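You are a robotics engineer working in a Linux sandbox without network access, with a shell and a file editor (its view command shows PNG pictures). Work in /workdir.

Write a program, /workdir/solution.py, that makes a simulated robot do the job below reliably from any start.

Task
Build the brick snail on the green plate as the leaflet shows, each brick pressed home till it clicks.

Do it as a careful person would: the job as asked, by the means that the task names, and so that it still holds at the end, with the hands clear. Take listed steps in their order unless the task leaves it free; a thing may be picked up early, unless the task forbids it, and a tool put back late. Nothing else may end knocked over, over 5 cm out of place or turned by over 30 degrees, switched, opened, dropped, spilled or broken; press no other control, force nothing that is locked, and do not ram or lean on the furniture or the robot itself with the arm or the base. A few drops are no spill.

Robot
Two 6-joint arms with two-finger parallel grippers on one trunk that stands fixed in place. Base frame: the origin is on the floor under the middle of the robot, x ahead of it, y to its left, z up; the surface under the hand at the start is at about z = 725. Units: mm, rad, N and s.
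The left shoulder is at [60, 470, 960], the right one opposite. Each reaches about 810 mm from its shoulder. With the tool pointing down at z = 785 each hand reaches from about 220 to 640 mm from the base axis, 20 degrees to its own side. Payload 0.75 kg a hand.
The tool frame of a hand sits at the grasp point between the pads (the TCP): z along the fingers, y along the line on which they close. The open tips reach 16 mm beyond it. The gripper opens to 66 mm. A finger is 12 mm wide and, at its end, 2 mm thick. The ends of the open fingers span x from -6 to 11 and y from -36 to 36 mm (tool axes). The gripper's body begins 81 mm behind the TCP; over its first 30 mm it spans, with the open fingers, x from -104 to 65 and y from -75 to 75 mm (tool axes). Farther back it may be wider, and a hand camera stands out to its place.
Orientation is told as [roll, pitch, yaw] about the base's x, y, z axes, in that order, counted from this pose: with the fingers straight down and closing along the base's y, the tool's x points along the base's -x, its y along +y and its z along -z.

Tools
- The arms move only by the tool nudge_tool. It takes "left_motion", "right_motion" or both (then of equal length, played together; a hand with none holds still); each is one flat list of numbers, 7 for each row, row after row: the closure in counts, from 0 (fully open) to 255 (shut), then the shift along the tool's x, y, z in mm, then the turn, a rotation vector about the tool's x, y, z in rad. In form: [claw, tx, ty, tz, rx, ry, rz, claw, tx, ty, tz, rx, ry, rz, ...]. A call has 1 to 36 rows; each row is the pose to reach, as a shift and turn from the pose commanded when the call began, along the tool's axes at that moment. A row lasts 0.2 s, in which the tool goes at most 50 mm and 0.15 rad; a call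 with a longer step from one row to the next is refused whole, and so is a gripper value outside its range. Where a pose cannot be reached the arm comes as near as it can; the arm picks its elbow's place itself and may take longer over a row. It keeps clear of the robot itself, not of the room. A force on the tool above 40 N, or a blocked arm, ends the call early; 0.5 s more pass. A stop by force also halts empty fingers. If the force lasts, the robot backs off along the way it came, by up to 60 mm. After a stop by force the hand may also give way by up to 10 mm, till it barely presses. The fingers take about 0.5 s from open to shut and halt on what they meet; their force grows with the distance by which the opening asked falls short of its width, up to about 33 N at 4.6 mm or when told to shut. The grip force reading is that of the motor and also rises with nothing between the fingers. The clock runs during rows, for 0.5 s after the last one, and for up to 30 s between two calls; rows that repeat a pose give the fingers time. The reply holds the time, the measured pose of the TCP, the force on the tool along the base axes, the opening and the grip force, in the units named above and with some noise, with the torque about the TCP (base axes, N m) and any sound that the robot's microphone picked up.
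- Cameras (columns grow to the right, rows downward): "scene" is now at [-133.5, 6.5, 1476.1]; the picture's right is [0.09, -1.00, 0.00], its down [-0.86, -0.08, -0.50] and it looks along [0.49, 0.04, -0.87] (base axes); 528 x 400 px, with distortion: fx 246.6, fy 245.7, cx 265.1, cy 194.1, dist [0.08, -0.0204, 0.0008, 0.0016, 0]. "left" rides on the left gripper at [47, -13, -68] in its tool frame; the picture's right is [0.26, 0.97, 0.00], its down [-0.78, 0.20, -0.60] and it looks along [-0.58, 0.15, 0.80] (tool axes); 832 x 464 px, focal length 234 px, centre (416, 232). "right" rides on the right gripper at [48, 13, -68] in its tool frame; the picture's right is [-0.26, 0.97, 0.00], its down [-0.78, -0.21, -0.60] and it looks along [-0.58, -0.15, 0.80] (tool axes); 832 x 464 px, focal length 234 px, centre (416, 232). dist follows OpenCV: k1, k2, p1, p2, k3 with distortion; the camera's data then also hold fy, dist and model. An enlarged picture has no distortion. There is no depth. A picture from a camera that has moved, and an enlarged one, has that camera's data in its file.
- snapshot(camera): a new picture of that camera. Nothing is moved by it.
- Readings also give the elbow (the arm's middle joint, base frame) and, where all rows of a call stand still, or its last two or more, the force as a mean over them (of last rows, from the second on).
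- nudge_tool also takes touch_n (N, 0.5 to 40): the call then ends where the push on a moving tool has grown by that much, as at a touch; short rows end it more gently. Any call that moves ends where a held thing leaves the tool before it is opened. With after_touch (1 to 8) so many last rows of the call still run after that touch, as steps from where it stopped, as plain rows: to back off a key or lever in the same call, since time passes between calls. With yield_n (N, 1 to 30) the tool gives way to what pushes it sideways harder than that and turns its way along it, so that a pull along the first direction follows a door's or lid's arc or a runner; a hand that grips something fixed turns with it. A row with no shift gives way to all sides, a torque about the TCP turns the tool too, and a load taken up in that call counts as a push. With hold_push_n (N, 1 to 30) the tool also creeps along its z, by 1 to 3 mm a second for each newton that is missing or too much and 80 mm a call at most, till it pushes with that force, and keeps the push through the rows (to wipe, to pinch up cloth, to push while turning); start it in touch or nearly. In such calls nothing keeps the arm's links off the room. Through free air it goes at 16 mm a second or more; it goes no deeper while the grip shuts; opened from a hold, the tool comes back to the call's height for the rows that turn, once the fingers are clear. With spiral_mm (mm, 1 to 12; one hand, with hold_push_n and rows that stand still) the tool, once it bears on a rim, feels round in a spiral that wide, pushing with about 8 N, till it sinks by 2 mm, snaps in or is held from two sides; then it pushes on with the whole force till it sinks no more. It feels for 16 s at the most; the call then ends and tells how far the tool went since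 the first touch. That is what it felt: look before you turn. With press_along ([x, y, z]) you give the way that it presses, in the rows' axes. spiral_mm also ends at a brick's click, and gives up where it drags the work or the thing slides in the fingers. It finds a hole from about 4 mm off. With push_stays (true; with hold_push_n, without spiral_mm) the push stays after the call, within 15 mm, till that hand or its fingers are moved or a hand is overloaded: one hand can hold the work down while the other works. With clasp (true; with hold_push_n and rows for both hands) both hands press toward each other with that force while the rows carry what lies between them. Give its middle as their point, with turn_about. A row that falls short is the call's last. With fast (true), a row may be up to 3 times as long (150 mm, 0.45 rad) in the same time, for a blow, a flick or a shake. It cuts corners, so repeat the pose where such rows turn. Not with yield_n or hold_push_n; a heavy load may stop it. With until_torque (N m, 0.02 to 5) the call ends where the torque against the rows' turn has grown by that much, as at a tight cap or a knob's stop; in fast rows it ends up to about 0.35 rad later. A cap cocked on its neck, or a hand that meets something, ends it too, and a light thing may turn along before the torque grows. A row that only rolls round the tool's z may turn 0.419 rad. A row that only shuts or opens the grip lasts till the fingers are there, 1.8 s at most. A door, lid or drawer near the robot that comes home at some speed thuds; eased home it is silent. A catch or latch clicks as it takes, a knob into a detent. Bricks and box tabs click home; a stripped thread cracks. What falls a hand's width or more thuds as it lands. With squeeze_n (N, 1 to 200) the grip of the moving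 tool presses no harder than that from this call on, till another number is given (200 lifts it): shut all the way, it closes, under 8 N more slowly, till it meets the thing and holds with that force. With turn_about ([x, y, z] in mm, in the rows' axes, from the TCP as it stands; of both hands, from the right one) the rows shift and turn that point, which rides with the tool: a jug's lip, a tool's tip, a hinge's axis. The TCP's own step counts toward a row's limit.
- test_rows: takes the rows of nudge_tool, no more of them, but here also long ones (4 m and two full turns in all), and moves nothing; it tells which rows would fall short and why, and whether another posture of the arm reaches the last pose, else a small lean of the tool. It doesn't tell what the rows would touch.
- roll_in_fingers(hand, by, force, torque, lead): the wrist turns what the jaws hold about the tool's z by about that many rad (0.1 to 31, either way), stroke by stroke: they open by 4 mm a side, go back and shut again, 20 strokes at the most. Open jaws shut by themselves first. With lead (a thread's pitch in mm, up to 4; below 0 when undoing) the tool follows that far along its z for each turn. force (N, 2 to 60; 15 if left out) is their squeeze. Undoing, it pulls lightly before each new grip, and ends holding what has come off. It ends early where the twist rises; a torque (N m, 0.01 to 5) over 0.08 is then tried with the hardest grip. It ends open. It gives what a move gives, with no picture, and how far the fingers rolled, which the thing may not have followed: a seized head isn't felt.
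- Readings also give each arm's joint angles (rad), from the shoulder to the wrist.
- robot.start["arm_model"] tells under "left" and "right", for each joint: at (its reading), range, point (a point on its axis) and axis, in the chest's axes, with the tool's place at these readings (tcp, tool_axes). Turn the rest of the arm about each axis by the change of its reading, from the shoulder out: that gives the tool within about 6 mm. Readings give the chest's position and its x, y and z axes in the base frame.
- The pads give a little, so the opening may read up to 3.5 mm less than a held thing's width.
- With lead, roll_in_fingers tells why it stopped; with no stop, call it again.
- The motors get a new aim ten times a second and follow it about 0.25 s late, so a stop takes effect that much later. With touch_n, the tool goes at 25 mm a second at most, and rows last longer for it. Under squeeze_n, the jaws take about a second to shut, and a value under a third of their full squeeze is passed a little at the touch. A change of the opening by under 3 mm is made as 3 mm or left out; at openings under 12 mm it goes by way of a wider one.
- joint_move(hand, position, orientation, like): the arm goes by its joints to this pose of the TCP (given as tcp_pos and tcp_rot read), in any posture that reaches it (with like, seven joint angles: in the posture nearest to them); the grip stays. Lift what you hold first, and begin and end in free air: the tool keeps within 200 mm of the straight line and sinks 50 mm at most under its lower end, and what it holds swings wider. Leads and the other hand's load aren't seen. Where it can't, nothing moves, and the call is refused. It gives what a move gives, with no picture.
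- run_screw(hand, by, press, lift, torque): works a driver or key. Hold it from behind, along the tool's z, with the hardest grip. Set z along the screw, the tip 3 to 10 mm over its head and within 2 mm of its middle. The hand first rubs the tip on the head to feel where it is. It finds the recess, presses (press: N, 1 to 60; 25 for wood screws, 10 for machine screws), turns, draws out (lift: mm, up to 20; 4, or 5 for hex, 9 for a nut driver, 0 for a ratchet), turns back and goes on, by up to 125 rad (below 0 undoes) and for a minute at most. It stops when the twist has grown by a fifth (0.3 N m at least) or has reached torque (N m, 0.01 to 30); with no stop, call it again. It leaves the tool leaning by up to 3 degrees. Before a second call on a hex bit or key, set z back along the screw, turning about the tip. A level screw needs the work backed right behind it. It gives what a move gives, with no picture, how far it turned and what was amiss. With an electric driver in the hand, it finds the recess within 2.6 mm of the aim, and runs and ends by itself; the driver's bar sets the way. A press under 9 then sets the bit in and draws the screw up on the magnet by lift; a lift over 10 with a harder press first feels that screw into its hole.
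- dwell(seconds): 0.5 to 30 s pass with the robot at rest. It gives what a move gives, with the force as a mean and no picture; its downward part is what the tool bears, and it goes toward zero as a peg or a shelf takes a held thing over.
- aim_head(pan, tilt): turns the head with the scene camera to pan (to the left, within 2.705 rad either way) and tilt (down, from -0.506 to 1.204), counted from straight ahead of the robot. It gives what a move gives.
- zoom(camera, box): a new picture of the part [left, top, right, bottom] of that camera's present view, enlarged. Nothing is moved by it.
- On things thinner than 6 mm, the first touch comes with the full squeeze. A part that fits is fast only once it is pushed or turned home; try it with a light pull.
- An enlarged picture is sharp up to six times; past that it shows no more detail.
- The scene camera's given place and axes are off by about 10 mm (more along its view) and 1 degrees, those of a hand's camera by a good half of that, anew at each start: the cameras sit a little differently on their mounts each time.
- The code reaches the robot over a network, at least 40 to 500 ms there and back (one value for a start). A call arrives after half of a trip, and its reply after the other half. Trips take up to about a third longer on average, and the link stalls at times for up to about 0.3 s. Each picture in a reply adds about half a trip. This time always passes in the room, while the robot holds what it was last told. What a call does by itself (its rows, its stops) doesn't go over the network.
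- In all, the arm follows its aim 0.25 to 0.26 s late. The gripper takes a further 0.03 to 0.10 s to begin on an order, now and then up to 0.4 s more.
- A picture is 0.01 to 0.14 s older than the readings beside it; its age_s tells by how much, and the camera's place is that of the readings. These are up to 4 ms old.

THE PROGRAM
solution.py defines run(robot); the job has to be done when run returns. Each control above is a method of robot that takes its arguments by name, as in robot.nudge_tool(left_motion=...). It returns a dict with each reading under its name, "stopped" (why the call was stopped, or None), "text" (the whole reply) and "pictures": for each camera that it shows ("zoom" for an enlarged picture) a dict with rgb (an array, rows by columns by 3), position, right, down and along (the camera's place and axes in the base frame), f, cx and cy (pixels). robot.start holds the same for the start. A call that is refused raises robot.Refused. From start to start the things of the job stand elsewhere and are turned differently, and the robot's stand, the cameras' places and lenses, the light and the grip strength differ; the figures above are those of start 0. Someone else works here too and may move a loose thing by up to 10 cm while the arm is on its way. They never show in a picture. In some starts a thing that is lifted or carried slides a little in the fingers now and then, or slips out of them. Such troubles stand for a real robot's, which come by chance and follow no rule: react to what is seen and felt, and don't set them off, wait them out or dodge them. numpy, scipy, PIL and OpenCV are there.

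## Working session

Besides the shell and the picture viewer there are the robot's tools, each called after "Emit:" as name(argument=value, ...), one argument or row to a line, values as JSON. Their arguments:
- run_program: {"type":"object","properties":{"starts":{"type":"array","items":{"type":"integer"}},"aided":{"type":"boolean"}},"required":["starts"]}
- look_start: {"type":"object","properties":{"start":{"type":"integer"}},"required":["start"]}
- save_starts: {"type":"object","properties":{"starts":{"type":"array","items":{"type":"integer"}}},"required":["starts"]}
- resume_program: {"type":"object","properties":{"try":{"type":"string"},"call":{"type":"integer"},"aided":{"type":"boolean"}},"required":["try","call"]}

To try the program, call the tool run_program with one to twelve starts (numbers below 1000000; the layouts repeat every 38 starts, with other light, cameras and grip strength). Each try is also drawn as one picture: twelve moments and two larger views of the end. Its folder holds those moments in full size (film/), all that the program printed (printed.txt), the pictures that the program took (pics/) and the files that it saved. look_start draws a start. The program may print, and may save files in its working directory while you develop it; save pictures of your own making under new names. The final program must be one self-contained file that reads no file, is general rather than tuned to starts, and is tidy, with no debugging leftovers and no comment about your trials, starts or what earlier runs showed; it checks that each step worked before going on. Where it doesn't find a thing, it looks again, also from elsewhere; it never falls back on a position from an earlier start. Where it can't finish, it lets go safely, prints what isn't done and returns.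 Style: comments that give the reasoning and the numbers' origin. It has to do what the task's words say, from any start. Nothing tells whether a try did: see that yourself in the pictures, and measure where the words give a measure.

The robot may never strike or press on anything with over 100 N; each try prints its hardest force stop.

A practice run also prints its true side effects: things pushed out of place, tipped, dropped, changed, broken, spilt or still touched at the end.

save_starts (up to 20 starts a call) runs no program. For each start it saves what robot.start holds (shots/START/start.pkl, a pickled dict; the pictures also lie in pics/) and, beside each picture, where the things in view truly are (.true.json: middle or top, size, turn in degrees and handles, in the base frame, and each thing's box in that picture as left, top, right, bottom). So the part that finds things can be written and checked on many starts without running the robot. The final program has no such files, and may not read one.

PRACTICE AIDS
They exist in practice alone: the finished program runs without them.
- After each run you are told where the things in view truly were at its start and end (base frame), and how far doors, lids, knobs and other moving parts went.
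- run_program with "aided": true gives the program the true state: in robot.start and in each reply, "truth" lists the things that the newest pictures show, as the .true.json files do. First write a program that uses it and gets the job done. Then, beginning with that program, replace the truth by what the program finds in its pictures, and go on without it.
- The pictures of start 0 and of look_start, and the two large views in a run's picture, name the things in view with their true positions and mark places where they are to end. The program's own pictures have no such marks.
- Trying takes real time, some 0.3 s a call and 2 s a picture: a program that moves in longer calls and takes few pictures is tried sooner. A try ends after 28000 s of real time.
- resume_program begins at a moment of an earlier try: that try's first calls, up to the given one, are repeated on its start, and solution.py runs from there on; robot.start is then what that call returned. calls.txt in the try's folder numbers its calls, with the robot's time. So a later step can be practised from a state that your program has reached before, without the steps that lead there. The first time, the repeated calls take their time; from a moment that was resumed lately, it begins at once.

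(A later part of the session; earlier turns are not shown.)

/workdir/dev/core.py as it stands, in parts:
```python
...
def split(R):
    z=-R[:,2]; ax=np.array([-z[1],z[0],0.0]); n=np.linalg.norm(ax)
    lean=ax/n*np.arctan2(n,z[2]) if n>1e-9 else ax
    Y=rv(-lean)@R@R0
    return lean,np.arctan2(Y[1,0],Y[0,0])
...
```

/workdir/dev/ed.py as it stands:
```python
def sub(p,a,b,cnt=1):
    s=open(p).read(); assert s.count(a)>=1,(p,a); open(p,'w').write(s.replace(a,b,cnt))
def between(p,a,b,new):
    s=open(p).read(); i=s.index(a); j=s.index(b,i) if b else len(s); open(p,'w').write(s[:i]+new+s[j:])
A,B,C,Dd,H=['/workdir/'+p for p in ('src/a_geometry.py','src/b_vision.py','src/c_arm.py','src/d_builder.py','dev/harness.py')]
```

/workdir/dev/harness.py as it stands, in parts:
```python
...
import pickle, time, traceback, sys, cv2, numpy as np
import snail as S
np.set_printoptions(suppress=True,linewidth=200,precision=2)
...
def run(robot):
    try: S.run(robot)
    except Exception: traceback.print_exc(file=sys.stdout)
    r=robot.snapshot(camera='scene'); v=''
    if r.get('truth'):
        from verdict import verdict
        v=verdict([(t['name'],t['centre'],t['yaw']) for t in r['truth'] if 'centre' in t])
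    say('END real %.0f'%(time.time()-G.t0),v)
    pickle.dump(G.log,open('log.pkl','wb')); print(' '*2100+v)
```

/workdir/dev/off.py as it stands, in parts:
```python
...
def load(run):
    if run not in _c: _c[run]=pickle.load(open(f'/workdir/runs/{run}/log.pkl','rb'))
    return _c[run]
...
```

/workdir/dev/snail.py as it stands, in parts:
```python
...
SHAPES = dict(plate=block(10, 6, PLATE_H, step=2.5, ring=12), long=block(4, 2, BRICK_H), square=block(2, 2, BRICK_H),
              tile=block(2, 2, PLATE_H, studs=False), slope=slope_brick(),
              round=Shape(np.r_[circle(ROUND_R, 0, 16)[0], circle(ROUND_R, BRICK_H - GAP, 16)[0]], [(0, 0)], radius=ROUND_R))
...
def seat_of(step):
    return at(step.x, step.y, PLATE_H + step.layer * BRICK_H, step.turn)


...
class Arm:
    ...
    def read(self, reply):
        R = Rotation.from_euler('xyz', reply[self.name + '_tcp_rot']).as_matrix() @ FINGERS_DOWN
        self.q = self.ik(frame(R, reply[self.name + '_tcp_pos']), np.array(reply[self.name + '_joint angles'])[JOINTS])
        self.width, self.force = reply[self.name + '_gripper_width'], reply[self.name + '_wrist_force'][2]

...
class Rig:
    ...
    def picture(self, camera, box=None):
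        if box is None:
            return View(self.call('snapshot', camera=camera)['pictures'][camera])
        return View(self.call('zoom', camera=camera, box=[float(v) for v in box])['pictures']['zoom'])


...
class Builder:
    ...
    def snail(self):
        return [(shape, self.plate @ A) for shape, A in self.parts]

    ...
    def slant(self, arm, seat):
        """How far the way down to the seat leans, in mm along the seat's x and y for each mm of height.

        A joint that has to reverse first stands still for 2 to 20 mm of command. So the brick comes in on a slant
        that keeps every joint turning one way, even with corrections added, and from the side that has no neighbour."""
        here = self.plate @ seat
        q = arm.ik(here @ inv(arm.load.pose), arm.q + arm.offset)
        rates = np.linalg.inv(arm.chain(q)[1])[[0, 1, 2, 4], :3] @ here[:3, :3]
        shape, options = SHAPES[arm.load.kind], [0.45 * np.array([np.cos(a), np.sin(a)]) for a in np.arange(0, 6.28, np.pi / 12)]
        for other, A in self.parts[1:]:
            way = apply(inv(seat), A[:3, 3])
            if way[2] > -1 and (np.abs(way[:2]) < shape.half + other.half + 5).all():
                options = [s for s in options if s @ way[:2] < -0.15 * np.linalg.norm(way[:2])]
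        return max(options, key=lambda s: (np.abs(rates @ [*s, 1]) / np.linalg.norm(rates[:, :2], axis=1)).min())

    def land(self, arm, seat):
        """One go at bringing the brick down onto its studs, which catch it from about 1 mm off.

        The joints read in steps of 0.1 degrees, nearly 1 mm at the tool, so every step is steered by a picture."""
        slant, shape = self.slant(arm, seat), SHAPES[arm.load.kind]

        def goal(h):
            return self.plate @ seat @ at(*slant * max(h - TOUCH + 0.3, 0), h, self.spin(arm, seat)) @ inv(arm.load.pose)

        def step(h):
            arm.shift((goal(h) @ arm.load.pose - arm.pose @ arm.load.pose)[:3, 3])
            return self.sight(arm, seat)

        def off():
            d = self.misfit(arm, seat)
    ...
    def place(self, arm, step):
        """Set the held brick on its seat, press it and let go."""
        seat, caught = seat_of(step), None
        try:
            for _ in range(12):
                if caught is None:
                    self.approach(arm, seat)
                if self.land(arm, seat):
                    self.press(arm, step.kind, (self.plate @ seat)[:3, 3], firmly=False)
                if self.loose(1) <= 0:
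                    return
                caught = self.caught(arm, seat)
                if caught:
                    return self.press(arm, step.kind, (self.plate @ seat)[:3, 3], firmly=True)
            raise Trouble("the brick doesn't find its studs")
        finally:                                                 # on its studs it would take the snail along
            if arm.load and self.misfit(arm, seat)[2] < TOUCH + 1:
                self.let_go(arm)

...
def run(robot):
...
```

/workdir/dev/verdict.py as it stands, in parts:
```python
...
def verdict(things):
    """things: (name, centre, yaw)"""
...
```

View /workdir/runs/015_start16/film.png

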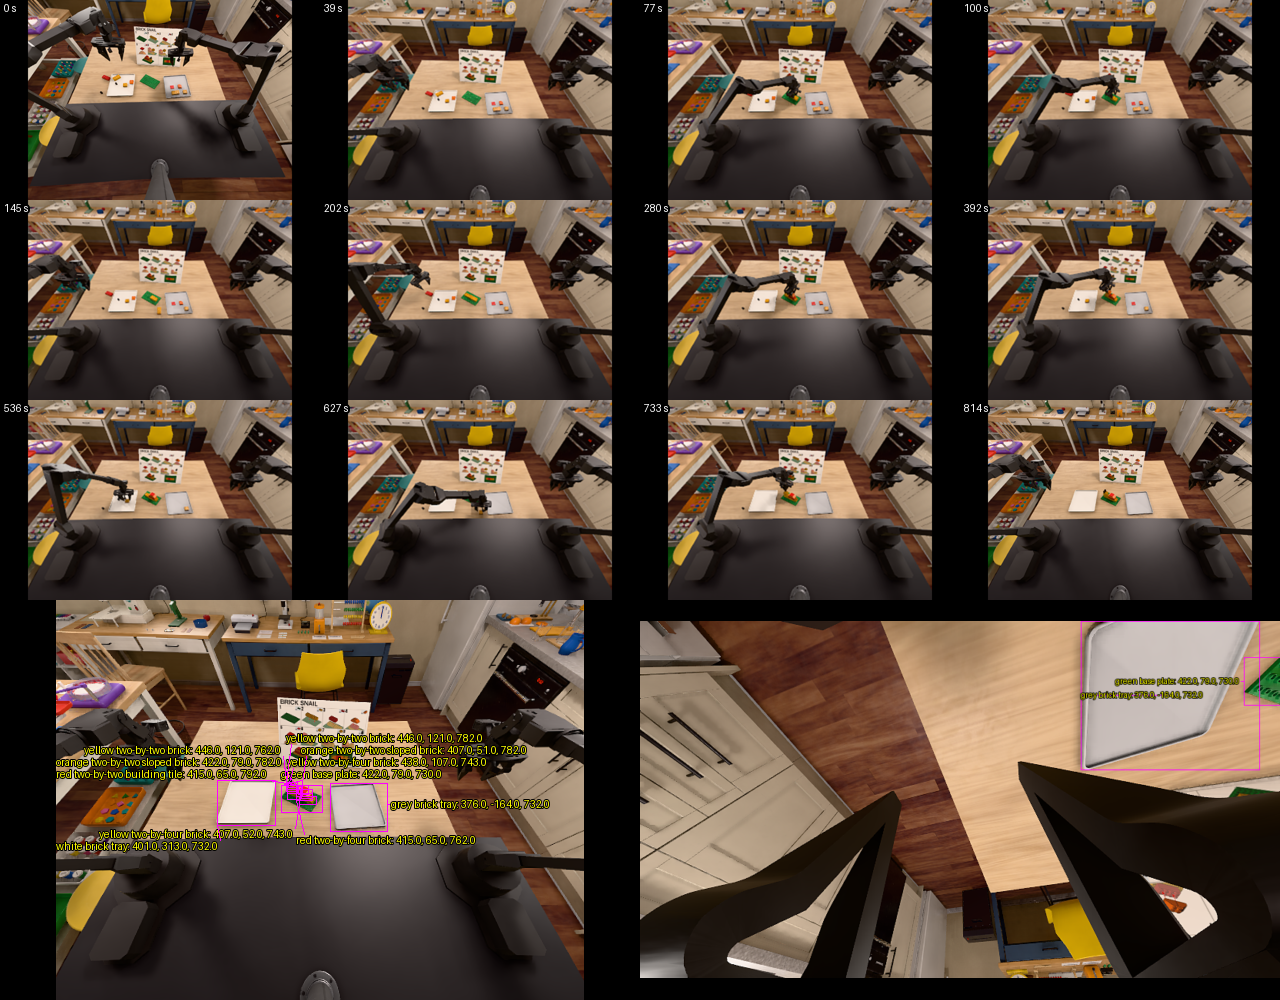

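```bash
cd /workdir; for s in 13 15 18 46; do echo "== $s"; grep -B6 -A3 'fetched False' runs/015_start$s/printed.txt | cut -c1-190; done; echo; grep -B8 -A8 'met something' runs/015_start15/printed.txt | cut -c1-190
```

```text
== 13
[353 370s] BUILT 7 home 7
[355 375s] TEST right hand would fall short: row 5, 6 (row 5: the arm would meet the robot's body; short by 12.0 mm and 0.0 ra
[356 375s] PLAN square yellow right cost 3.7 at [ 250. -302.  728.] lean [ 0. -0.] yaw -13 spot None real 813
[358 378s]   spy 0.73 [ 3.3  8.9  2.   0.   0.  -0.2]
[361 380s]   spy 0.84 [ 0.3 -0.3  0.   0.   0.  -0. ]
[362 380s] TEST right hand would fall short: row 3 (row 3: the arm would meet the robot's body; short by 5.0 mm and 0.0 rad; n
[362 380s]   fetched False 44.7 0.84 
[363 380s] TEST right hand would fall short: row 5, 6 (row 5: the arm would meet the robot's body; short by 10.0 mm and 0.0 ra
[364 380s] TEST right hand would fall short: row 3 (row 3: the arm would meet the robot's body; short by 12.0 mm and 0.0 rad; 
[365 380s] TEST right hand would fall short: row 9, 10 (row 9: joint 6 at its end (1 is at the shoulder); short by 15.0 mm and
== 15
[59 73s]      push 3 [ 1.45 -1.94 -0.04 -0.07 -0.15  0.11] 5.1 30.6
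[63 76s]   inspect 0.84 0.80 [ 0.05 -0.05  0.33 -0.1  -0.12  0.  ]
[63 76s] BUILT 1 home 1
[64 81s] PLAN long yellow right cost 7.0 at [ 322. -164.  727.] lean [ 0. -0.] yaw 106 spot [290. -15. 725.   0.   0.   0.] real 154
[66 85s]   spy 0.80 [5.  3.4 1.3 0.  0.  0.4]
[69 88s]   spy 0.20 None
[72 91s]   fetched False 66.0 0.61 
[72 91s] PLAN long yellow right cost 7.0 at [ 330. -132.  728.] lean [ 0. -0.] yaw 107 spot [290. -15. 725.   0.   0.   0.] real 170
[74 94s]   spy 0.77 [-0.6 -0.   0.1  0.   0.   0.3]
[77 96s]   spy 0.86 [-0.4 -0.3  0.1  0.   0.  -0. ]
== 18
[76 88s]      push 3 [ 1.07  0.28 -3.44  0.15 -0.77  0.01] 2.0 30.6
[80 92s]   inspect 0.87 0.79 [-0.05 -0.01  0.07  0.23  0.12  0.02]
[80 92s] BUILT 1 home 1
[81 96s] PLAN long yellow left cost 7.0 at [397. 218. 727.] lean [ 0. -0.] yaw -87 spot [290.   0. 725.   0.   0.   0.] real 196
[83 100s]   spy 0.47 [-7.1  5.6  1.5  0.   0.   0.3]
[86 102s]   spy 0.02 None
[89 105s]   fetched False 66.0 0.64 
[89 105s] PLAN long yellow left cost 7.0 at [338. 197. 732.] lean [ 0. -0.] yaw -87 spot [290.   0. 725.   0.   0.   0.] real 213
[91 108s]   spy 0.61 [ 1.5 -2.4  0.6  0.   0.   0.4]
[94 110s]   spy 0.78 [-0.4 -0.9 -0.5  0.   0.   0. ]
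== 46
[56 71s]      push 5 [-0.99  0.25  0.06  0.09  0.54  0.01] 12.7 30.5
[57 72s]      push 3 [-1.    0.35  0.16  0.09  0.54  0.01] 1.9 30.5
[61 75s]   inspect 0.88 0.72 [-0.05 -0.    0.1  -0.09  0.12 -0.05]
[61 75s] BUILT 1 home 1
[62 79s] PLAN long yellow left cost 8.0 at [481. 159. 727.] lean [ 0. -0.] yaw -81 spot [290. -45. 725.   0.   0.   0.] real 155
[64 82s]   spy 0.16 None
[66 84s]   fetched False 66.1 0.70 
[66 84s] PLAN long yellow left cost 8.0 at [431. 176. 735.] lean [ 0. -0.] yaw -79 spot [290. -45. 725.   0.   0.   0.] real 164
[68 86s]   spy 0.65 [-0.6 -3.3 -0.3  0.   0.   0.2]
[71 89s]   spy 0.82 [-1.4 -1.  -0.2  0.   0.  -0.3]

[171 189s]      push 26 [-0.27 -0.44 -0.43 -0.14 -0.37 -0.02] 19.7 30.6
[172 190s]      push 7 [-0.17 -0.24 -0.33 -0.14 -0.37 -0.02] 13.7 30.6
[173 191s]      push 4 [ 0.59 -0.74  0.39 -0.36 -0.55 -0.13] 0.9 30.6
[177 194s]   inspect 0.81 0.76 [ 0.08 -0.07  0.26 -0.11 -0.25 -0.03]
[177 194s] BUILT 3 home 3
[177 194s] PLAN slope orange left cost 2.4 at [543. 389. 727.] lean [ 0. -0.] yaw 86 spot None real 378
[179 200s]   spy 0.81 [5.2 5.6 1.1 0.  0.  0.5]
[182 202s]   spy 0.82 [ 1.2  0.2 -0.1  0.   0.   0.2]
After 3 bricks: the fingers have met something
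[186 207s] TRUTH at trouble [('left', array([540., 396., 758.]), 45.8), ('right', array([ 298., -469., 1001.]), 45.5)]
[199 220s] SURVEY [ 442.    81.7  725.    -0.    -0.  -179.5] [('sqy', 393, 286, 727, 0.81), ('sqy', 339, -243, 727, 0.78), ('tir', 379, -133, 728, 0.92), ('slo', 391, -199, 727, 0.77), ('sl
[199 220s] PLAN slope orange left cost 3.8 at [542. 388. 727.] lean [ 0. -0.] yaw -94 spot None real 431
[201 231s]   spy 0.63 [-1.2  4.4  1.1  0.   0.   0.3]
[204 233s]   spy 0.84 [ 1.   0.5 -0.1  0.   0.   0.2]
[210 239s]   feel 0.79 slope [ 0.8 -0.1  0.5 -0.3  0.1 -0.3]
[210 239s]   fetched True 30.6 0.84 [ 0.8 -0.1  0.5 -0.3  0.1 -0.3]
[212 242s]   sight 0.68 0.95 REL [13.17 -0.13 35.78  1.3   1.09  0.25] F 0.5 plate [ 437.6   86.1  725.9    0.    -0.8 -179.4] H [ 0.9  0.1 24.4]
```

```bash
cd /workdir; grep -E 'PLAN|LANDED|CAUGHT T|pop' runs/015_start19/printed.txt | awk '/PLAN/{printf "\n%s ", $0; next} {printf "%s ", substr($NF,1,1)}' | cut -c1-200;  grep -E 'PLAN|LANDED|CAUGHT T|pop' runs/015_start17/printed.txt | awk '/PLAN/{printf "\n%s ", $0; next} {printf "%s ", substr($NF,1,1)}' | cut -c1-200; grep -E 'PLAN|LANDED|CAUGHT T|pop' runs/015_start13/printed.txt | awk '/PLAN/{printf "\n%s ", $0; next} {printf "%s ", substr($NF,1,1)}' | cut -c1-200
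```

```text
[22 35s] PLAN long yellow left cost 0.1 at [327. 340. 727.] lean [ 0. -0.] yaw -11 spot None real 64 T 
[65 86s] PLAN long yellow right cost 2.8 at [ 340. -172.  728.] lean [ 0. -0.] yaw 71 spot None real 158 T 
[104 128s] PLAN long red left cost 0.1 at [418. 426. 726.] lean [ 0. -0.] yaw -31 spot None real 239 T 
[141 164s] PLAN slope orange left cost 2.3 at [617. 318. 727.] lean [ 0. -0.] yaw -59 spot None real 317 F F F F F F F F F T 
[328 316s] PLAN slope orange right cost 7.6 at [ 378. -241.  728.] lean [ 0. -0.] yaw 68 spot [275.  45. 725.   0.   0.   0.] real 682 
[350 347s] PLAN slope orange left cost 0.1 at [279.  45. 725.] lean [ 0. -0.] yaw -0 spot None real 733 F F F F F F F F T 
[527 494s] PLAN tile red right cost 7.7 at [ 406. -179.  727.] lean [ 0. -0.] yaw 70 spot [275.  45. 725.   0.   0.   0.] real 1102 
[552 525s] PLAN tile red left cost 0.1 at [281.  44. 725.] lean [ 0. -0.] yaw -0 spot None real 1161 F F T 
[617 585s] PLAN square yellow left cost 0.7 at [392. 239. 727.] lean [ 0. -0.] yaw 4 spot None real 1301 T 
[657 637s] PLAN square yellow right cost 2.2 at [ 310. -248.  727.] lean [ 0. -0.] yaw 68 spot None real 1399 T 
[699 684s] PLAN round black left cost 1.2 at [434. 259. 727.] lean [ 0. -0.] yaw -0 spot None real 1496 T 
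[735 719s] PLAN round black left cost 3.6 at [452. 299. 727.] lean [ 0. -0.] yaw -0 spot None real 1570 T 

[22 38s] PLAN long yellow right cost 0.0 at [ 311. -254.  726.] lean [ 0. -0.] yaw 101 spot None real 73 F T 
[80 118s] PLAN long yellow left cost 1.1 at [391. 389. 728.] lean [ 0. -0.] yaw -30 spot None real 221 F T T 
[178 241s] PLAN long red left cost 2.7 at [430. 289. 728.] lean [ 0. -0.] yaw 4 spot None real 483 T 
[227 307s] PLAN slope orange right cost 0.0 at [ 376. -294.  727.] lean [ 0. -0.] yaw -83 spot None real 634 T 
[265 358s] PLAN slope orange left cost 2.3 at [552. 211. 727.] lean [ 0. -0.] yaw -78 spot None real 737 F T 
[321 428s] PLAN tile red right cost 0.0 at [ 371. -228.  727.] lean [ 0. -0.] yaw 8 spot None real 881 F T 
[373 486s] PLAN square yellow right cost 0.0 at [ 319. -332.  727.] lean [ 0. -0.] yaw 8 spot None real 1024 T 
[411 538s] PLAN square yellow left cost 1.1 at [395. 179. 727.] lean [ 0. -0.] yaw 3 spot None real 1135 F F F T 
[501 640s] PLAN round black left cost 0.4 at [502. 196. 727.] lean [ 0. -0.] yaw -0 spot None real 1375 F T p 
[560 718s] PLAN round black left cost 3.3 at [377. 250. 727.] lean [ 0. -0.] yaw 0 spot None real 1547 F F F F T 

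[23 37s] PLAN long yellow right cost 0.5 at [ 268. -221.  729.] lean [ 0. -0.] yaw 80 spot None real 81 T 
[64 88s] PLAN long yellow left cost 0.5 at [362. 370. 726.] lean [ 0. -0.] yaw -29 spot None real 163 T 
[104 125s] PLAN long red left cost 6.9 at [410. 264. 726.] lean [-12.  -1.] yaw -87 spot None real 244 T 
[149 174s] PLAN slope orange right cost 0.5 at [ 316. -284.  728.] lean [ 0. -0.] yaw 77 spot None real 350 F T 
[204 226s] PLAN slope orange left cost 5.1 at [395. 142. 727.] lean [  2. -12.] yaw 12 spot None real 467 T 
[246 271s] PLAN tile red right cost 1.1 at [ 333. -218.  728.] lean [ 0. -0.] yaw 79 spot None real 570 T 
[280 310s] PLAN square yellow left cost 0.0 at [345. 184. 726.] lean [ 0. -0.] yaw 5 spot None real 659 F F T 
[356 375s] PLAN square yellow right cost 3.7 at [ 250. -302.  728.] lean [ 0. -0.] yaw -13 spot None real 813 
[370 380s] PLAN square yellow right cost 6.6 at [ 243. -296.  730.] lean [ 3. 12.] yaw -13 spot None real 825 F F F F F T 
[506 497s] PLAN round black left cost 0.0 at [349. 229. 727.] lean [ 0. -0.] yaw -0 spot None real 1097 F F T 
[575 564s] PLAN round black left cost 0.0 at [268. 209. 727.] lean [ 0. -0.] yaw -0 spot None real 1282 F F T 
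```

```bash
cd /workdir; awk '/^\[141 /{p=1} /^\[262 /{p=0} p' runs/015_start19/printed.txt | cut -c1-125 | grep -v -E 'CAUGHT|feel' | head -90
```

```text
[141 164s]   inspect 0.77 0.74 [ 0.09 -0.1   0.22  0.04 -0.25  0.08]
[141 164s] BUILT 3 home 3
[141 164s] PLAN slope orange left cost 2.3 at [617. 318. 727.] lean [ 0. -0.] yaw -59 spot None real 317
[143 168s]   spy 0.76 [-6.8  4.4 -4.   0.   0.   0.4]
[146 171s]   spy 0.84 [ 0.6  0.4 -0.9  0.   0.  -0. ]
[155 180s]   fetched True 30.4 0.84 [-0.3  0.   0.5 -0.2  0.4  0.3]
[158 184s]   sight 0.83 0.94 REL [-71.88  -0.61  43.12  -0.53  -2.25   0.25] F -0.4 plate [ 397.1   42.   725.5   -0.9    0.2
[158 184s]   slant [0.32 0.32]
[161 189s]   sight 0.80 0.76 REL [ 9.02  4.77 22.84  0.58 -0.21  0.58] F 2.0 plate [ 395.1   43.7  725.6   -0.9    0.1 -133.3
[163 191s]   sight 0.81 0.76 REL [ 2.51  2.73 15.25  0.44 -0.22  0.44] F 0.4 plate [ 395.3   43.4  725.5   -0.9    0.  -133.3
[165 192s]   sight 0.78 0.75 REL [ 1.91  1.66 10.26  0.43 -0.26  0.43] F 1.5 plate [ 395.1   43.2  725.4   -1.     0.  -133.3
[167 193s]   sight 0.75 0.74 REL [ 1.43  0.99  7.08  0.5  -0.25  0.41] F 2.9 plate [ 395.2   43.5  725.4   -0.9   -0.  -133.3
[169 195s]   sight 0.79 0.75 REL [-0.49  0.5   4.88  0.46 -0.25  0.41] F 2.0 plate [ 395.4   43.4  725.6   -1.     0.  -133.3
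[171 196s]   sight 0.80 0.75 REL [-0.57 -0.27  4.67  0.39 -0.26  0.39] F 1.2 plate [ 395.4   43.4  725.7   -1.     0.  -133.3
[173 197s]   sight 0.81 0.74 REL [-0.59 -0.54  4.5   0.35 -0.21  0.39] F 1.7 plate [ 395.6   43.4  725.4   -0.9    0.  -133.4
[173 197s]   LANDED False
[174 197s]   sight 0.79 0.75 REL [-0.6  -0.55  4.55  0.36 -0.25  0.38] F 1.7 plate [ 395.6   43.4  725.4   -0.9    0.  -133.3
[177 200s]   sight 0.80 0.76 REL [-0.84  0.47 16.35  1.13 -0.38  0.26] F -3.9 plate [ 395.4   43.8  725.8   -1.     0.  -133.
[177 200s]   slant [0.32 0.32]
[180 203s]   sight 0.80 0.75 REL [ 9.06  6.49 23.7   0.25 -0.06  0.1 ] F 2.3 plate [ 394.9   43.4  725.3   -0.9    0.1 -133.3
[182 204s]   sight 0.81 0.76 REL [ 3.01  4.97 14.47  0.46 -0.11 -0.19] F 2.0 plate [ 395.    43.4  725.7   -1.     0.  -133.4
[184 206s]   sight 0.77 0.75 REL [ 2.12  0.63  9.73  0.31 -0.11 -0.17] F 1.1 plate [ 395.1   43.5  725.3   -1.     0.  -133.3
[186 207s]   sight 0.75 0.76 REL [ 0.61  0.91  7.27  0.48 -0.15 -0.2 ] F 1.4 plate [ 395.4   43.3  725.5   -1.     0.  -133.3
[188 208s]   sight 0.81 0.75 REL [ 0.11  0.25  6.21  0.46 -0.12 -0.19] F 0.9 plate [ 395.4   43.5  725.5   -0.9    0.  -133.3
[190 211s]      push 9 [-0.44 -2.42  4.17 -0.13 -0.09 -0.27] 11.3 30.4
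[191 211s]   sight 0.79 0.75 REL [-0.51 -1.48  4.37 -0.18 -0.08 -0.29] F 11.3 plate [ 395.9   43.1  725.3   -0.9    0.  -133.
[191 211s]   LANDED False
[192 211s]   sight 0.79 0.75 REL [-0.5  -1.46  4.38 -0.18 -0.05 -0.28] F 11.3 plate [ 395.9   43.1  725.3   -0.9    0.1 -133.
[195 214s]   sight 0.76 0.76 REL [-1.3   0.89 14.97  0.8  -0.33 -0.29] F -3.2 plate [ 395.8   43.2  725.8   -1.     0.1 -133.
[195 214s]   slant [0.32 0.32]
[198 216s]   sight 0.81 0.76 REL [ 9.46  7.58 22.56  0.38 -0.25  0.05] F 0.8 plate [ 395.2   43.2  725.4   -0.9    0.  -133.4
[200 218s]   sight 0.81 0.75 REL [ 2.66  2.25 14.79  0.24 -0.24  0.04] F 1.2 plate [ 395.6   43.   725.3   -0.9    0.1 -133.3
[202 220s]   sight 0.79 0.76 REL [ 1.98  2.35  9.41  0.42 -0.3   0.04] F 1.7 plate [ 395.6   42.9  725.4   -1.    -0.  -133.4
[204 221s]   sight 0.81 0.75 REL [ 0.58  0.38  8.41  0.25 -0.28  0.01] F 1.6 plate [ 395.5   43.1  725.6   -0.9    0.  -133.3
[206 222s]   sight 0.77 0.74 REL [ 0.61  0.5   5.18  0.42 -0.27  0.02] F 2.7 plate [ 395.6   43.   725.5   -0.9    0.  -133.3
[208 223s]   sight 0.77 0.75 REL [-0.6   0.63  5.06  0.42 -0.29 -0.01] F 2.1 plate [ 395.7   42.9  725.6   -0.9   -0.  -133.3
[210 224s]   sight 0.77 0.75 REL [-0.58  0.64  5.03  0.38 -0.29 -0.01] F 1.3 plate [ 395.6   42.9  725.6   -0.9    0.  -133.3
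[210 224s]   LANDED False
[211 224s]   sight 0.77 0.75 REL [-0.6   0.65  5.08  0.4  -0.31 -0.01] F 1.3 plate [ 395.6   42.9  725.5   -1.     0.  -133.3
[213 226s]   sight 0.82 0.76 REL [-1.12  2.93 10.58  1.08 -0.31  0.05] F -4.0 plate [ 395.7   43.2  725.5   -1.     0.  -133.
[213 226s]   slant [0.32 0.32]
[216 229s]   sight 0.83 0.75 REL [ 9.1   8.75 22.05  0.58 -0.15  0.03] F 0.9 plate [ 395.4   43.2  725.3   -1.     0.1 -133.3
[218 230s]   sight 0.82 0.75 REL [ 3.42  2.1  15.22  0.25 -0.13 -0.3 ] F 0.6 plate [ 395.3   43.2  725.4   -0.9    0.  -133.3
[220 232s]   sight 0.80 0.76 REL [ 0.8   2.97 10.22  0.64 -0.16 -0.33] F 1.5 plate [ 395.5   42.9  725.4   -0.9    0.  -133.3
[222 233s]   sight 0.79 0.74 REL [ 0.65  1.58  7.09  0.65 -0.19 -0.34] F 1.7 plate [ 395.7   42.9  725.6   -0.9    0.  -133.3
[224 234s]   sight 0.82 0.75 REL [-0.04 -1.3   4.77  0.46 -0.18 -0.31] F 0.5 plate [ 395.9   43.1  725.6   -0.9    0.  -133.3
[224 234s]   LANDED False
[225 234s]   sight 0.81 0.75 REL [-0.06 -1.32  4.75  0.48 -0.2  -0.33] F 0.5 plate [ 395.9   43.2  725.7   -0.9    0.  -133.3
[227 236s]   sight 0.79 0.76 REL [-0.89  1.27 11.41  1.09 -0.28 -0.14] F -2.5 plate [ 395.7   43.   726.2   -1.    -0.1 -133.
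[227 236s]   slant [0.32 0.32]
[230 239s]   sight 0.84 0.75 REL [ 8.67  8.6  23.13  0.71 -0.18  0.04] F 1.5 plate [ 395.3   43.1  725.4   -1.     0.  -133.4
[232 241s]   sight 0.81 0.75 REL [ 2.38  2.34 14.78  0.45 -0.16  0.05] F 1.6 plate [ 395.4   43.1  725.4   -0.9    0.  -133.3
[234 242s]   sight 0.79 0.75 REL [ 2.01  1.8  11.39  0.41 -0.18  0.01] F 2.1 plate [ 395.6   43.1  725.6   -0.9    0.  -133.3
[236 244s]   sight 0.79 0.75 REL [ 0.99  1.74  6.    0.68 -0.22 -0.01] F 2.2 plate [ 395.9   43.1  725.5   -0.9    0.  -133.3
[238 245s]   sight 0.82 0.75 REL [ 0.16 -1.15  4.76  0.44 -0.19  0.01] F 0.6 plate [ 395.5   43.1  725.5   -1.    -0.  -133.4
[238 245s]   LANDED False
[239 245s]   sight 0.81 0.75 REL [ 0.   -1.11  4.71  0.41 -0.16  0.01] F 0.6 plate [ 395.7   43.2  725.5   -0.9    0.  -133.4
[241 247s]   sight 0.79 0.76 REL [-1.27  0.58 12.04  0.81 -0.25  0.09] F -2.9 plate [ 395.8   43.   725.6   -1.     0.  -133.
[241 247s]   slant [0.32 0.32]
[244 250s]   sight 0.82 0.74 REL [ 9.3   8.65 21.86  0.91 -0.21 -0.08] F 0.8 plate [ 395.1   43.1  725.5   -1.     0.1 -133.4
[247 252s]   sight 0.81 0.76 REL [ 7.54  8.37 21.96  0.02 -0.24 -0.33] F 1.2 plate [ 395.4   43.   725.4   -0.9    0.1 -133.4
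[249 253s]   sight 0.81 0.75 REL [ 3.56  3.22 15.14 -0.12 -0.24 -0.27] F 0.5 plate [ 395.5   43.2  725.3   -0.9    0.  -133.4
[251 255s]   sight 0.79 0.76 REL [ 1.86  2.11 10.11  0.   -0.26 -0.3 ] F 1.6 plate [ 395.6   42.8  725.3   -0.9    0.  -133.3
[253 256s]   sight 0.82 0.75 REL [ 0.79  0.13  7.92 -0.06 -0.31 -0.28] F 0.9 plate [ 395.6   43.   725.5   -1.     0.  -133.3
[255 257s]   sight 0.79 0.75 REL [ 0.06  0.18  4.95 -0.04 -0.27 -0.3 ] F 1.4 plate [ 395.6   43.2  725.5   -0.9    0.  -133.4
[257 259s]      push 7 [-0.59 -2.3   4.55 -0.38 -0.18 -0.25] 8.3 30.4
[258 259s]   sight 0.79 0.75 REL [-0.6  -1.7   4.44 -0.34 -0.14 -0.27] F 8.3 plate [ 395.8   43.1  725.4   -0.9    0.  -133.3
[258 259s]   LANDED False
[259 259s]   sight 0.78 0.75 REL [-0.6  -1.7   4.42 -0.33 -0.13 -0.26] F 8.3 plate [ 395.9   43.1  725.4   -0.9    0.  -133.4
```

```bash
cd /workdir; grep -l spiral runs/*/calls.txt 2>/dev/null | head; grep -l spiral dev/*.py | head; python - <<'E'
import glob,re,collections
c=collections.Counter(); bykind=collections.defaultdict(list)
for f in glob.glob('runs/01[45]*/printed.txt'):
    n=0
    for l in open(f):
        if 'PLAN' in l: kind=l.split()[3]; n=0
        if 'LANDED' in l: n+=1
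        if 'BUILT' in l and n: c[n]+=1; bykind[kind].append(n); n=0
print(sorted(c.items())); print({k:(len(v),round(sum(v)/len(v),2)) for k,v in bykind.items()})
E
cat dev/t23.py
```

```text
[(1, 103), (2, 29), (3, 15), (4, 5), (6, 2), (9, 1), (10, 2)]
{'long': (48, 1.31), 'slope': (32, 1.88), 'tile': (16, 2.44), 'square': (31, 1.94), 'round': (30, 1.5)}
import re,sys,numpy as np
np.set_printoptions(suppress=True,linewidth=200,precision=2)
for run in sys.argv[1:]:
    rows=[];sl=None
    for l in open(f'/workdir/runs/{run}/printed.txt'):
        if 'PLAN' in l: name=' '.join(l.split()[3:6])
        m=re.search(r'slant \[(.*)\]',l)
        if m: sl=np.array(m.group(1).split(),float); rows=[]
        m=re.search(r'sight.*REL \[(.*?)\] F (\S+)',l)
        if m and sl is not None: rows.append(np.r_[np.array(m.group(1).split(),float),float(m.group(2))])
        if 'LANDED' in l:
            u=sl/np.linalg.norm(sl); w=np.array([-u[1],u[0]]); out=[]
            for r in rows:
                if r[2]<12.5: out.append('%5.2f %5.2f z%4.1f F%2.0f'%(r[:2]@u-0.45*max(r[2]-5.1,0),r[:2]@w,r[2],r[6]))
            print(l.split()[0].ljust(5),name[:20].ljust(20),l.split()[-1][0],' | '.join(out))
```

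```bash
cd /workdir; ls runs/015_start16; ls runs | tail -3; cat dev/verdict.py; cat dev/mk.sh; grep -n "slant" src/d_builder.py
```

```text
calls.txt
film
film.png
log.pkl
pics
printed.txt
solution.py
015_start19
015_start46
015_start48
import numpy as np,re
WANT=[('yellow two-by-four',-32,0,743),('yellow two-by-four',32,0,743),('red two-by-four',-16,0,762),('orange',-32,0,781.5),('orange',0,0,781.5),('red two-by-two',-16,0,792),('yellow two-by-two',48,0,762),('yellow two-by-two',48,0,781.5),('black',56,-8,801),('black',56,8,801)]
def verdict(things):
    """things: (name, centre, yaw)"""
    pl=[t for t in things if 'plate' in t[0]]
    if not pl: return 'no plate'
    _,c,yaw=pl[0]; best=None
    for a in (yaw,yaw+180):
        r=np.radians(a); R=np.array([[np.cos(r),np.sin(r)],[-np.sin(r),np.cos(r)]]); bad=[]
        for name,x,y,z in WANT:
            ok=False
            for n,p,w in things:
                if n.startswith(name):
                    q=R@(np.array(p[:2])-c[:2])
                    good=np.hypot(q[0]-x,q[1]-y)<2.5 and abs(p[2]-z)<1.3
                    if name=='orange': good&=abs((w-a-(180 if x else 0)+180)%360-180)<5
                    ok|=good
            if not ok: bad.append((name,x,y))
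        if best is None or len(bad)<len(best): best=bad
    return 'ALL TEN RIGHT' if not best else f'WRONG {best}'
def parse(line): return [(m[0].strip(),[float(v) for v in m[1].split(',')],float(m[2])) for m in re.findall(r'[:;] ([a-z\- ]+) middle \[(.*?)\], turned (\S+) degrees',line)]
cd /workdir/src; python3 - <<'PY'
import glob
open('/workdir/dev/snail.py','w').write('\n\n'.join(open(f).read() for f in sorted(glob.glob('[a-z]_*.py'))))
PY
404:    def slant(self, arm, seat):
407:        A joint that has to reverse first stands still for 2 to 20 mm of command. So the brick comes in on a slant
423:        slant, shape = self.slant(arm, seat), SHAPES[arm.load.kind]
426:            return self.plate @ seat @ at(*slant * max(h - TOUCH + 0.3, 0), h, self.spin(arm, seat)) @ inv(arm.load.pose)
447:        for _ in range(2):                                       # it can go on along the slant, but not back
449:            if off() > 0.55 and d[:2] @ slant > -0.3 and not step(min(d[2], TOUCH) - 0.3):
```

```bash
cd /workdir; python - <<'E'
import sys; sys.path.insert(0,'dev')
from ed import *
sub(Dd,"    def slant(self, arm, seat):","    def slant(self, arm, seat, missed):")
sub(Dd,'''even with corrections added, and from the side that has no neighbour."""''','''even with corrections added, and from the side that has no neighbour.
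        Joints that stick and slip spoil some slants again and again, so those that have missed lose in favour."""''')
sub(Dd,"""        return max(options, key=lambda s: (np.abs(rates @ [*s, 1]) / np.linalg.norm(rates[:, :2], axis=1)).min())
""","""        return max(options, key=lambda s: (np.abs(rates @ [*s, 1]) / np.linalg.norm(rates[:, :2], axis=1)).min()
                   * 0.7 ** sum(np.linalg.norm(s - m) < 0.3 for m in missed))
""")
sub(Dd,"    def land(self, arm, seat):","    def land(self, arm, seat, slant):")
sub(Dd,"        slant, shape = self.slant(arm, seat), SHAPES[arm.load.kind]\n\n        def goal","        def goal")
sub(Dd,'''so every step is steered by a picture."""
''','''so every step is steered by a picture."""
        shape = SHAPES[arm.load.kind]

''')
sub(Dd,"        seat, caught = seat_of(step), None\n","        seat, caught, slants = seat_of(step), None, []\n")
sub(Dd,"                if self.land(arm, seat):\n","                slants.append(self.slant(arm, seat, slants))\n                if self.land(arm, seat, slants[-1]):\n")
E
cat > dev/mk.sh <<'E'
cd /workdir/src; python3 - <<'PY'
import glob
body='\n\n'.join(open(f).read() for f in sorted(glob.glob('[a-z]_*.py')))
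open('/workdir/dev/snail.py','w').write(body)
h=open('/workdir/dev/harness.py').read()
h=h.replace('import snail as S','''class _Proxy:
    def __getattr__(self,k): return _G[k]
    def __setattr__(self,k,v): _G[k]=v
S=_Proxy()''').replace('        from verdict import verdict\n','')
v=open('/workdir/dev/verdict.py').read()
open('/workdir/solution.py','w').write(body+'\n\n_H=dict(_G=globals(),__name__="harness")\nexec(%r,_H)\n_H["real_run"]=run\nrun=_H["run"]\n'%(v+'\n'+h.replace('S.run(robot)','real_run(robot)')))
PY
E
sh dev/mk.sh; python dev/names.py; cd /tmp && python -c "
import importlib.util as u
s=u.spec_from_file_location('x','/workdir/solution.py'); m=u.module_from_spec(s); s.loader.exec_module(m); print(m.run, m.fit, m.Builder.land)"; sed -n 404,432p /workdir/src/d_builder.py
```

```text
undefined side in top
longest line 149 lines 1476
<function run at 0x7f045294c720> <function fit at 0x7f0452942de0> <function wrap.<locals>.new at 0x7f0452943380>
    def slant(self, arm, seat, missed):
        """How far the way down to the seat leans, in mm along the seat's x and y for each mm of height.

        A joint that has to reverse first stands still for 2 to 20 mm of command. So the brick comes in on a slant
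        that keeps every joint turning one way, even with corrections added, and from the side that has no neighbour.
        Joints that stick and slip spoil some slants again and again, so those that have missed lose in favour."""
        here = self.plate @ seat
        q = arm.ik(here @ inv(arm.load.pose), arm.q + arm.offset)
        rates = np.linalg.inv(arm.chain(q)[1])[[0, 1, 2, 4], :3] @ here[:3, :3]
        shape, options = SHAPES[arm.load.kind], [0.45 * np.array([np.cos(a), np.sin(a)]) for a in np.arange(0, 6.28, np.pi / 12)]
        for other, A in self.parts[1:]:
            way = apply(inv(seat), A[:3, 3])
            if way[2] > -1 and (np.abs(way[:2]) < shape.half + other.half + 5).all():
                options = [s for s in options if s @ way[:2] < -0.15 * np.linalg.norm(way[:2])]
        return max(options, key=lambda s: (np.abs(rates @ [*s, 1]) / np.linalg.norm(rates[:, :2], axis=1)).min()
                   * 0.7 ** sum(np.linalg.norm(s - m) < 0.3 for m in missed))

    def land(self, arm, seat, slant):
        """One go at bringing the brick down onto its studs, which catch it from about 1 mm off.

        The joints read in steps of 0.1 degrees, nearly 1 mm at the tool, so every step is steered by a picture."""
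        shape = SHAPES[arm.load.kind]

        def goal(h):
            return self.plate @ seat @ at(*slant * max(h - TOUCH + 0.3, 0), h, self.spin(arm, seat)) @ inv(arm.load.pose)

        def step(h):
            arm.shift((goal(h) @ arm.load.pose - arm.pose @ arm.load.pose)[:3, 3])
            return self.sight(arm, seat)
```

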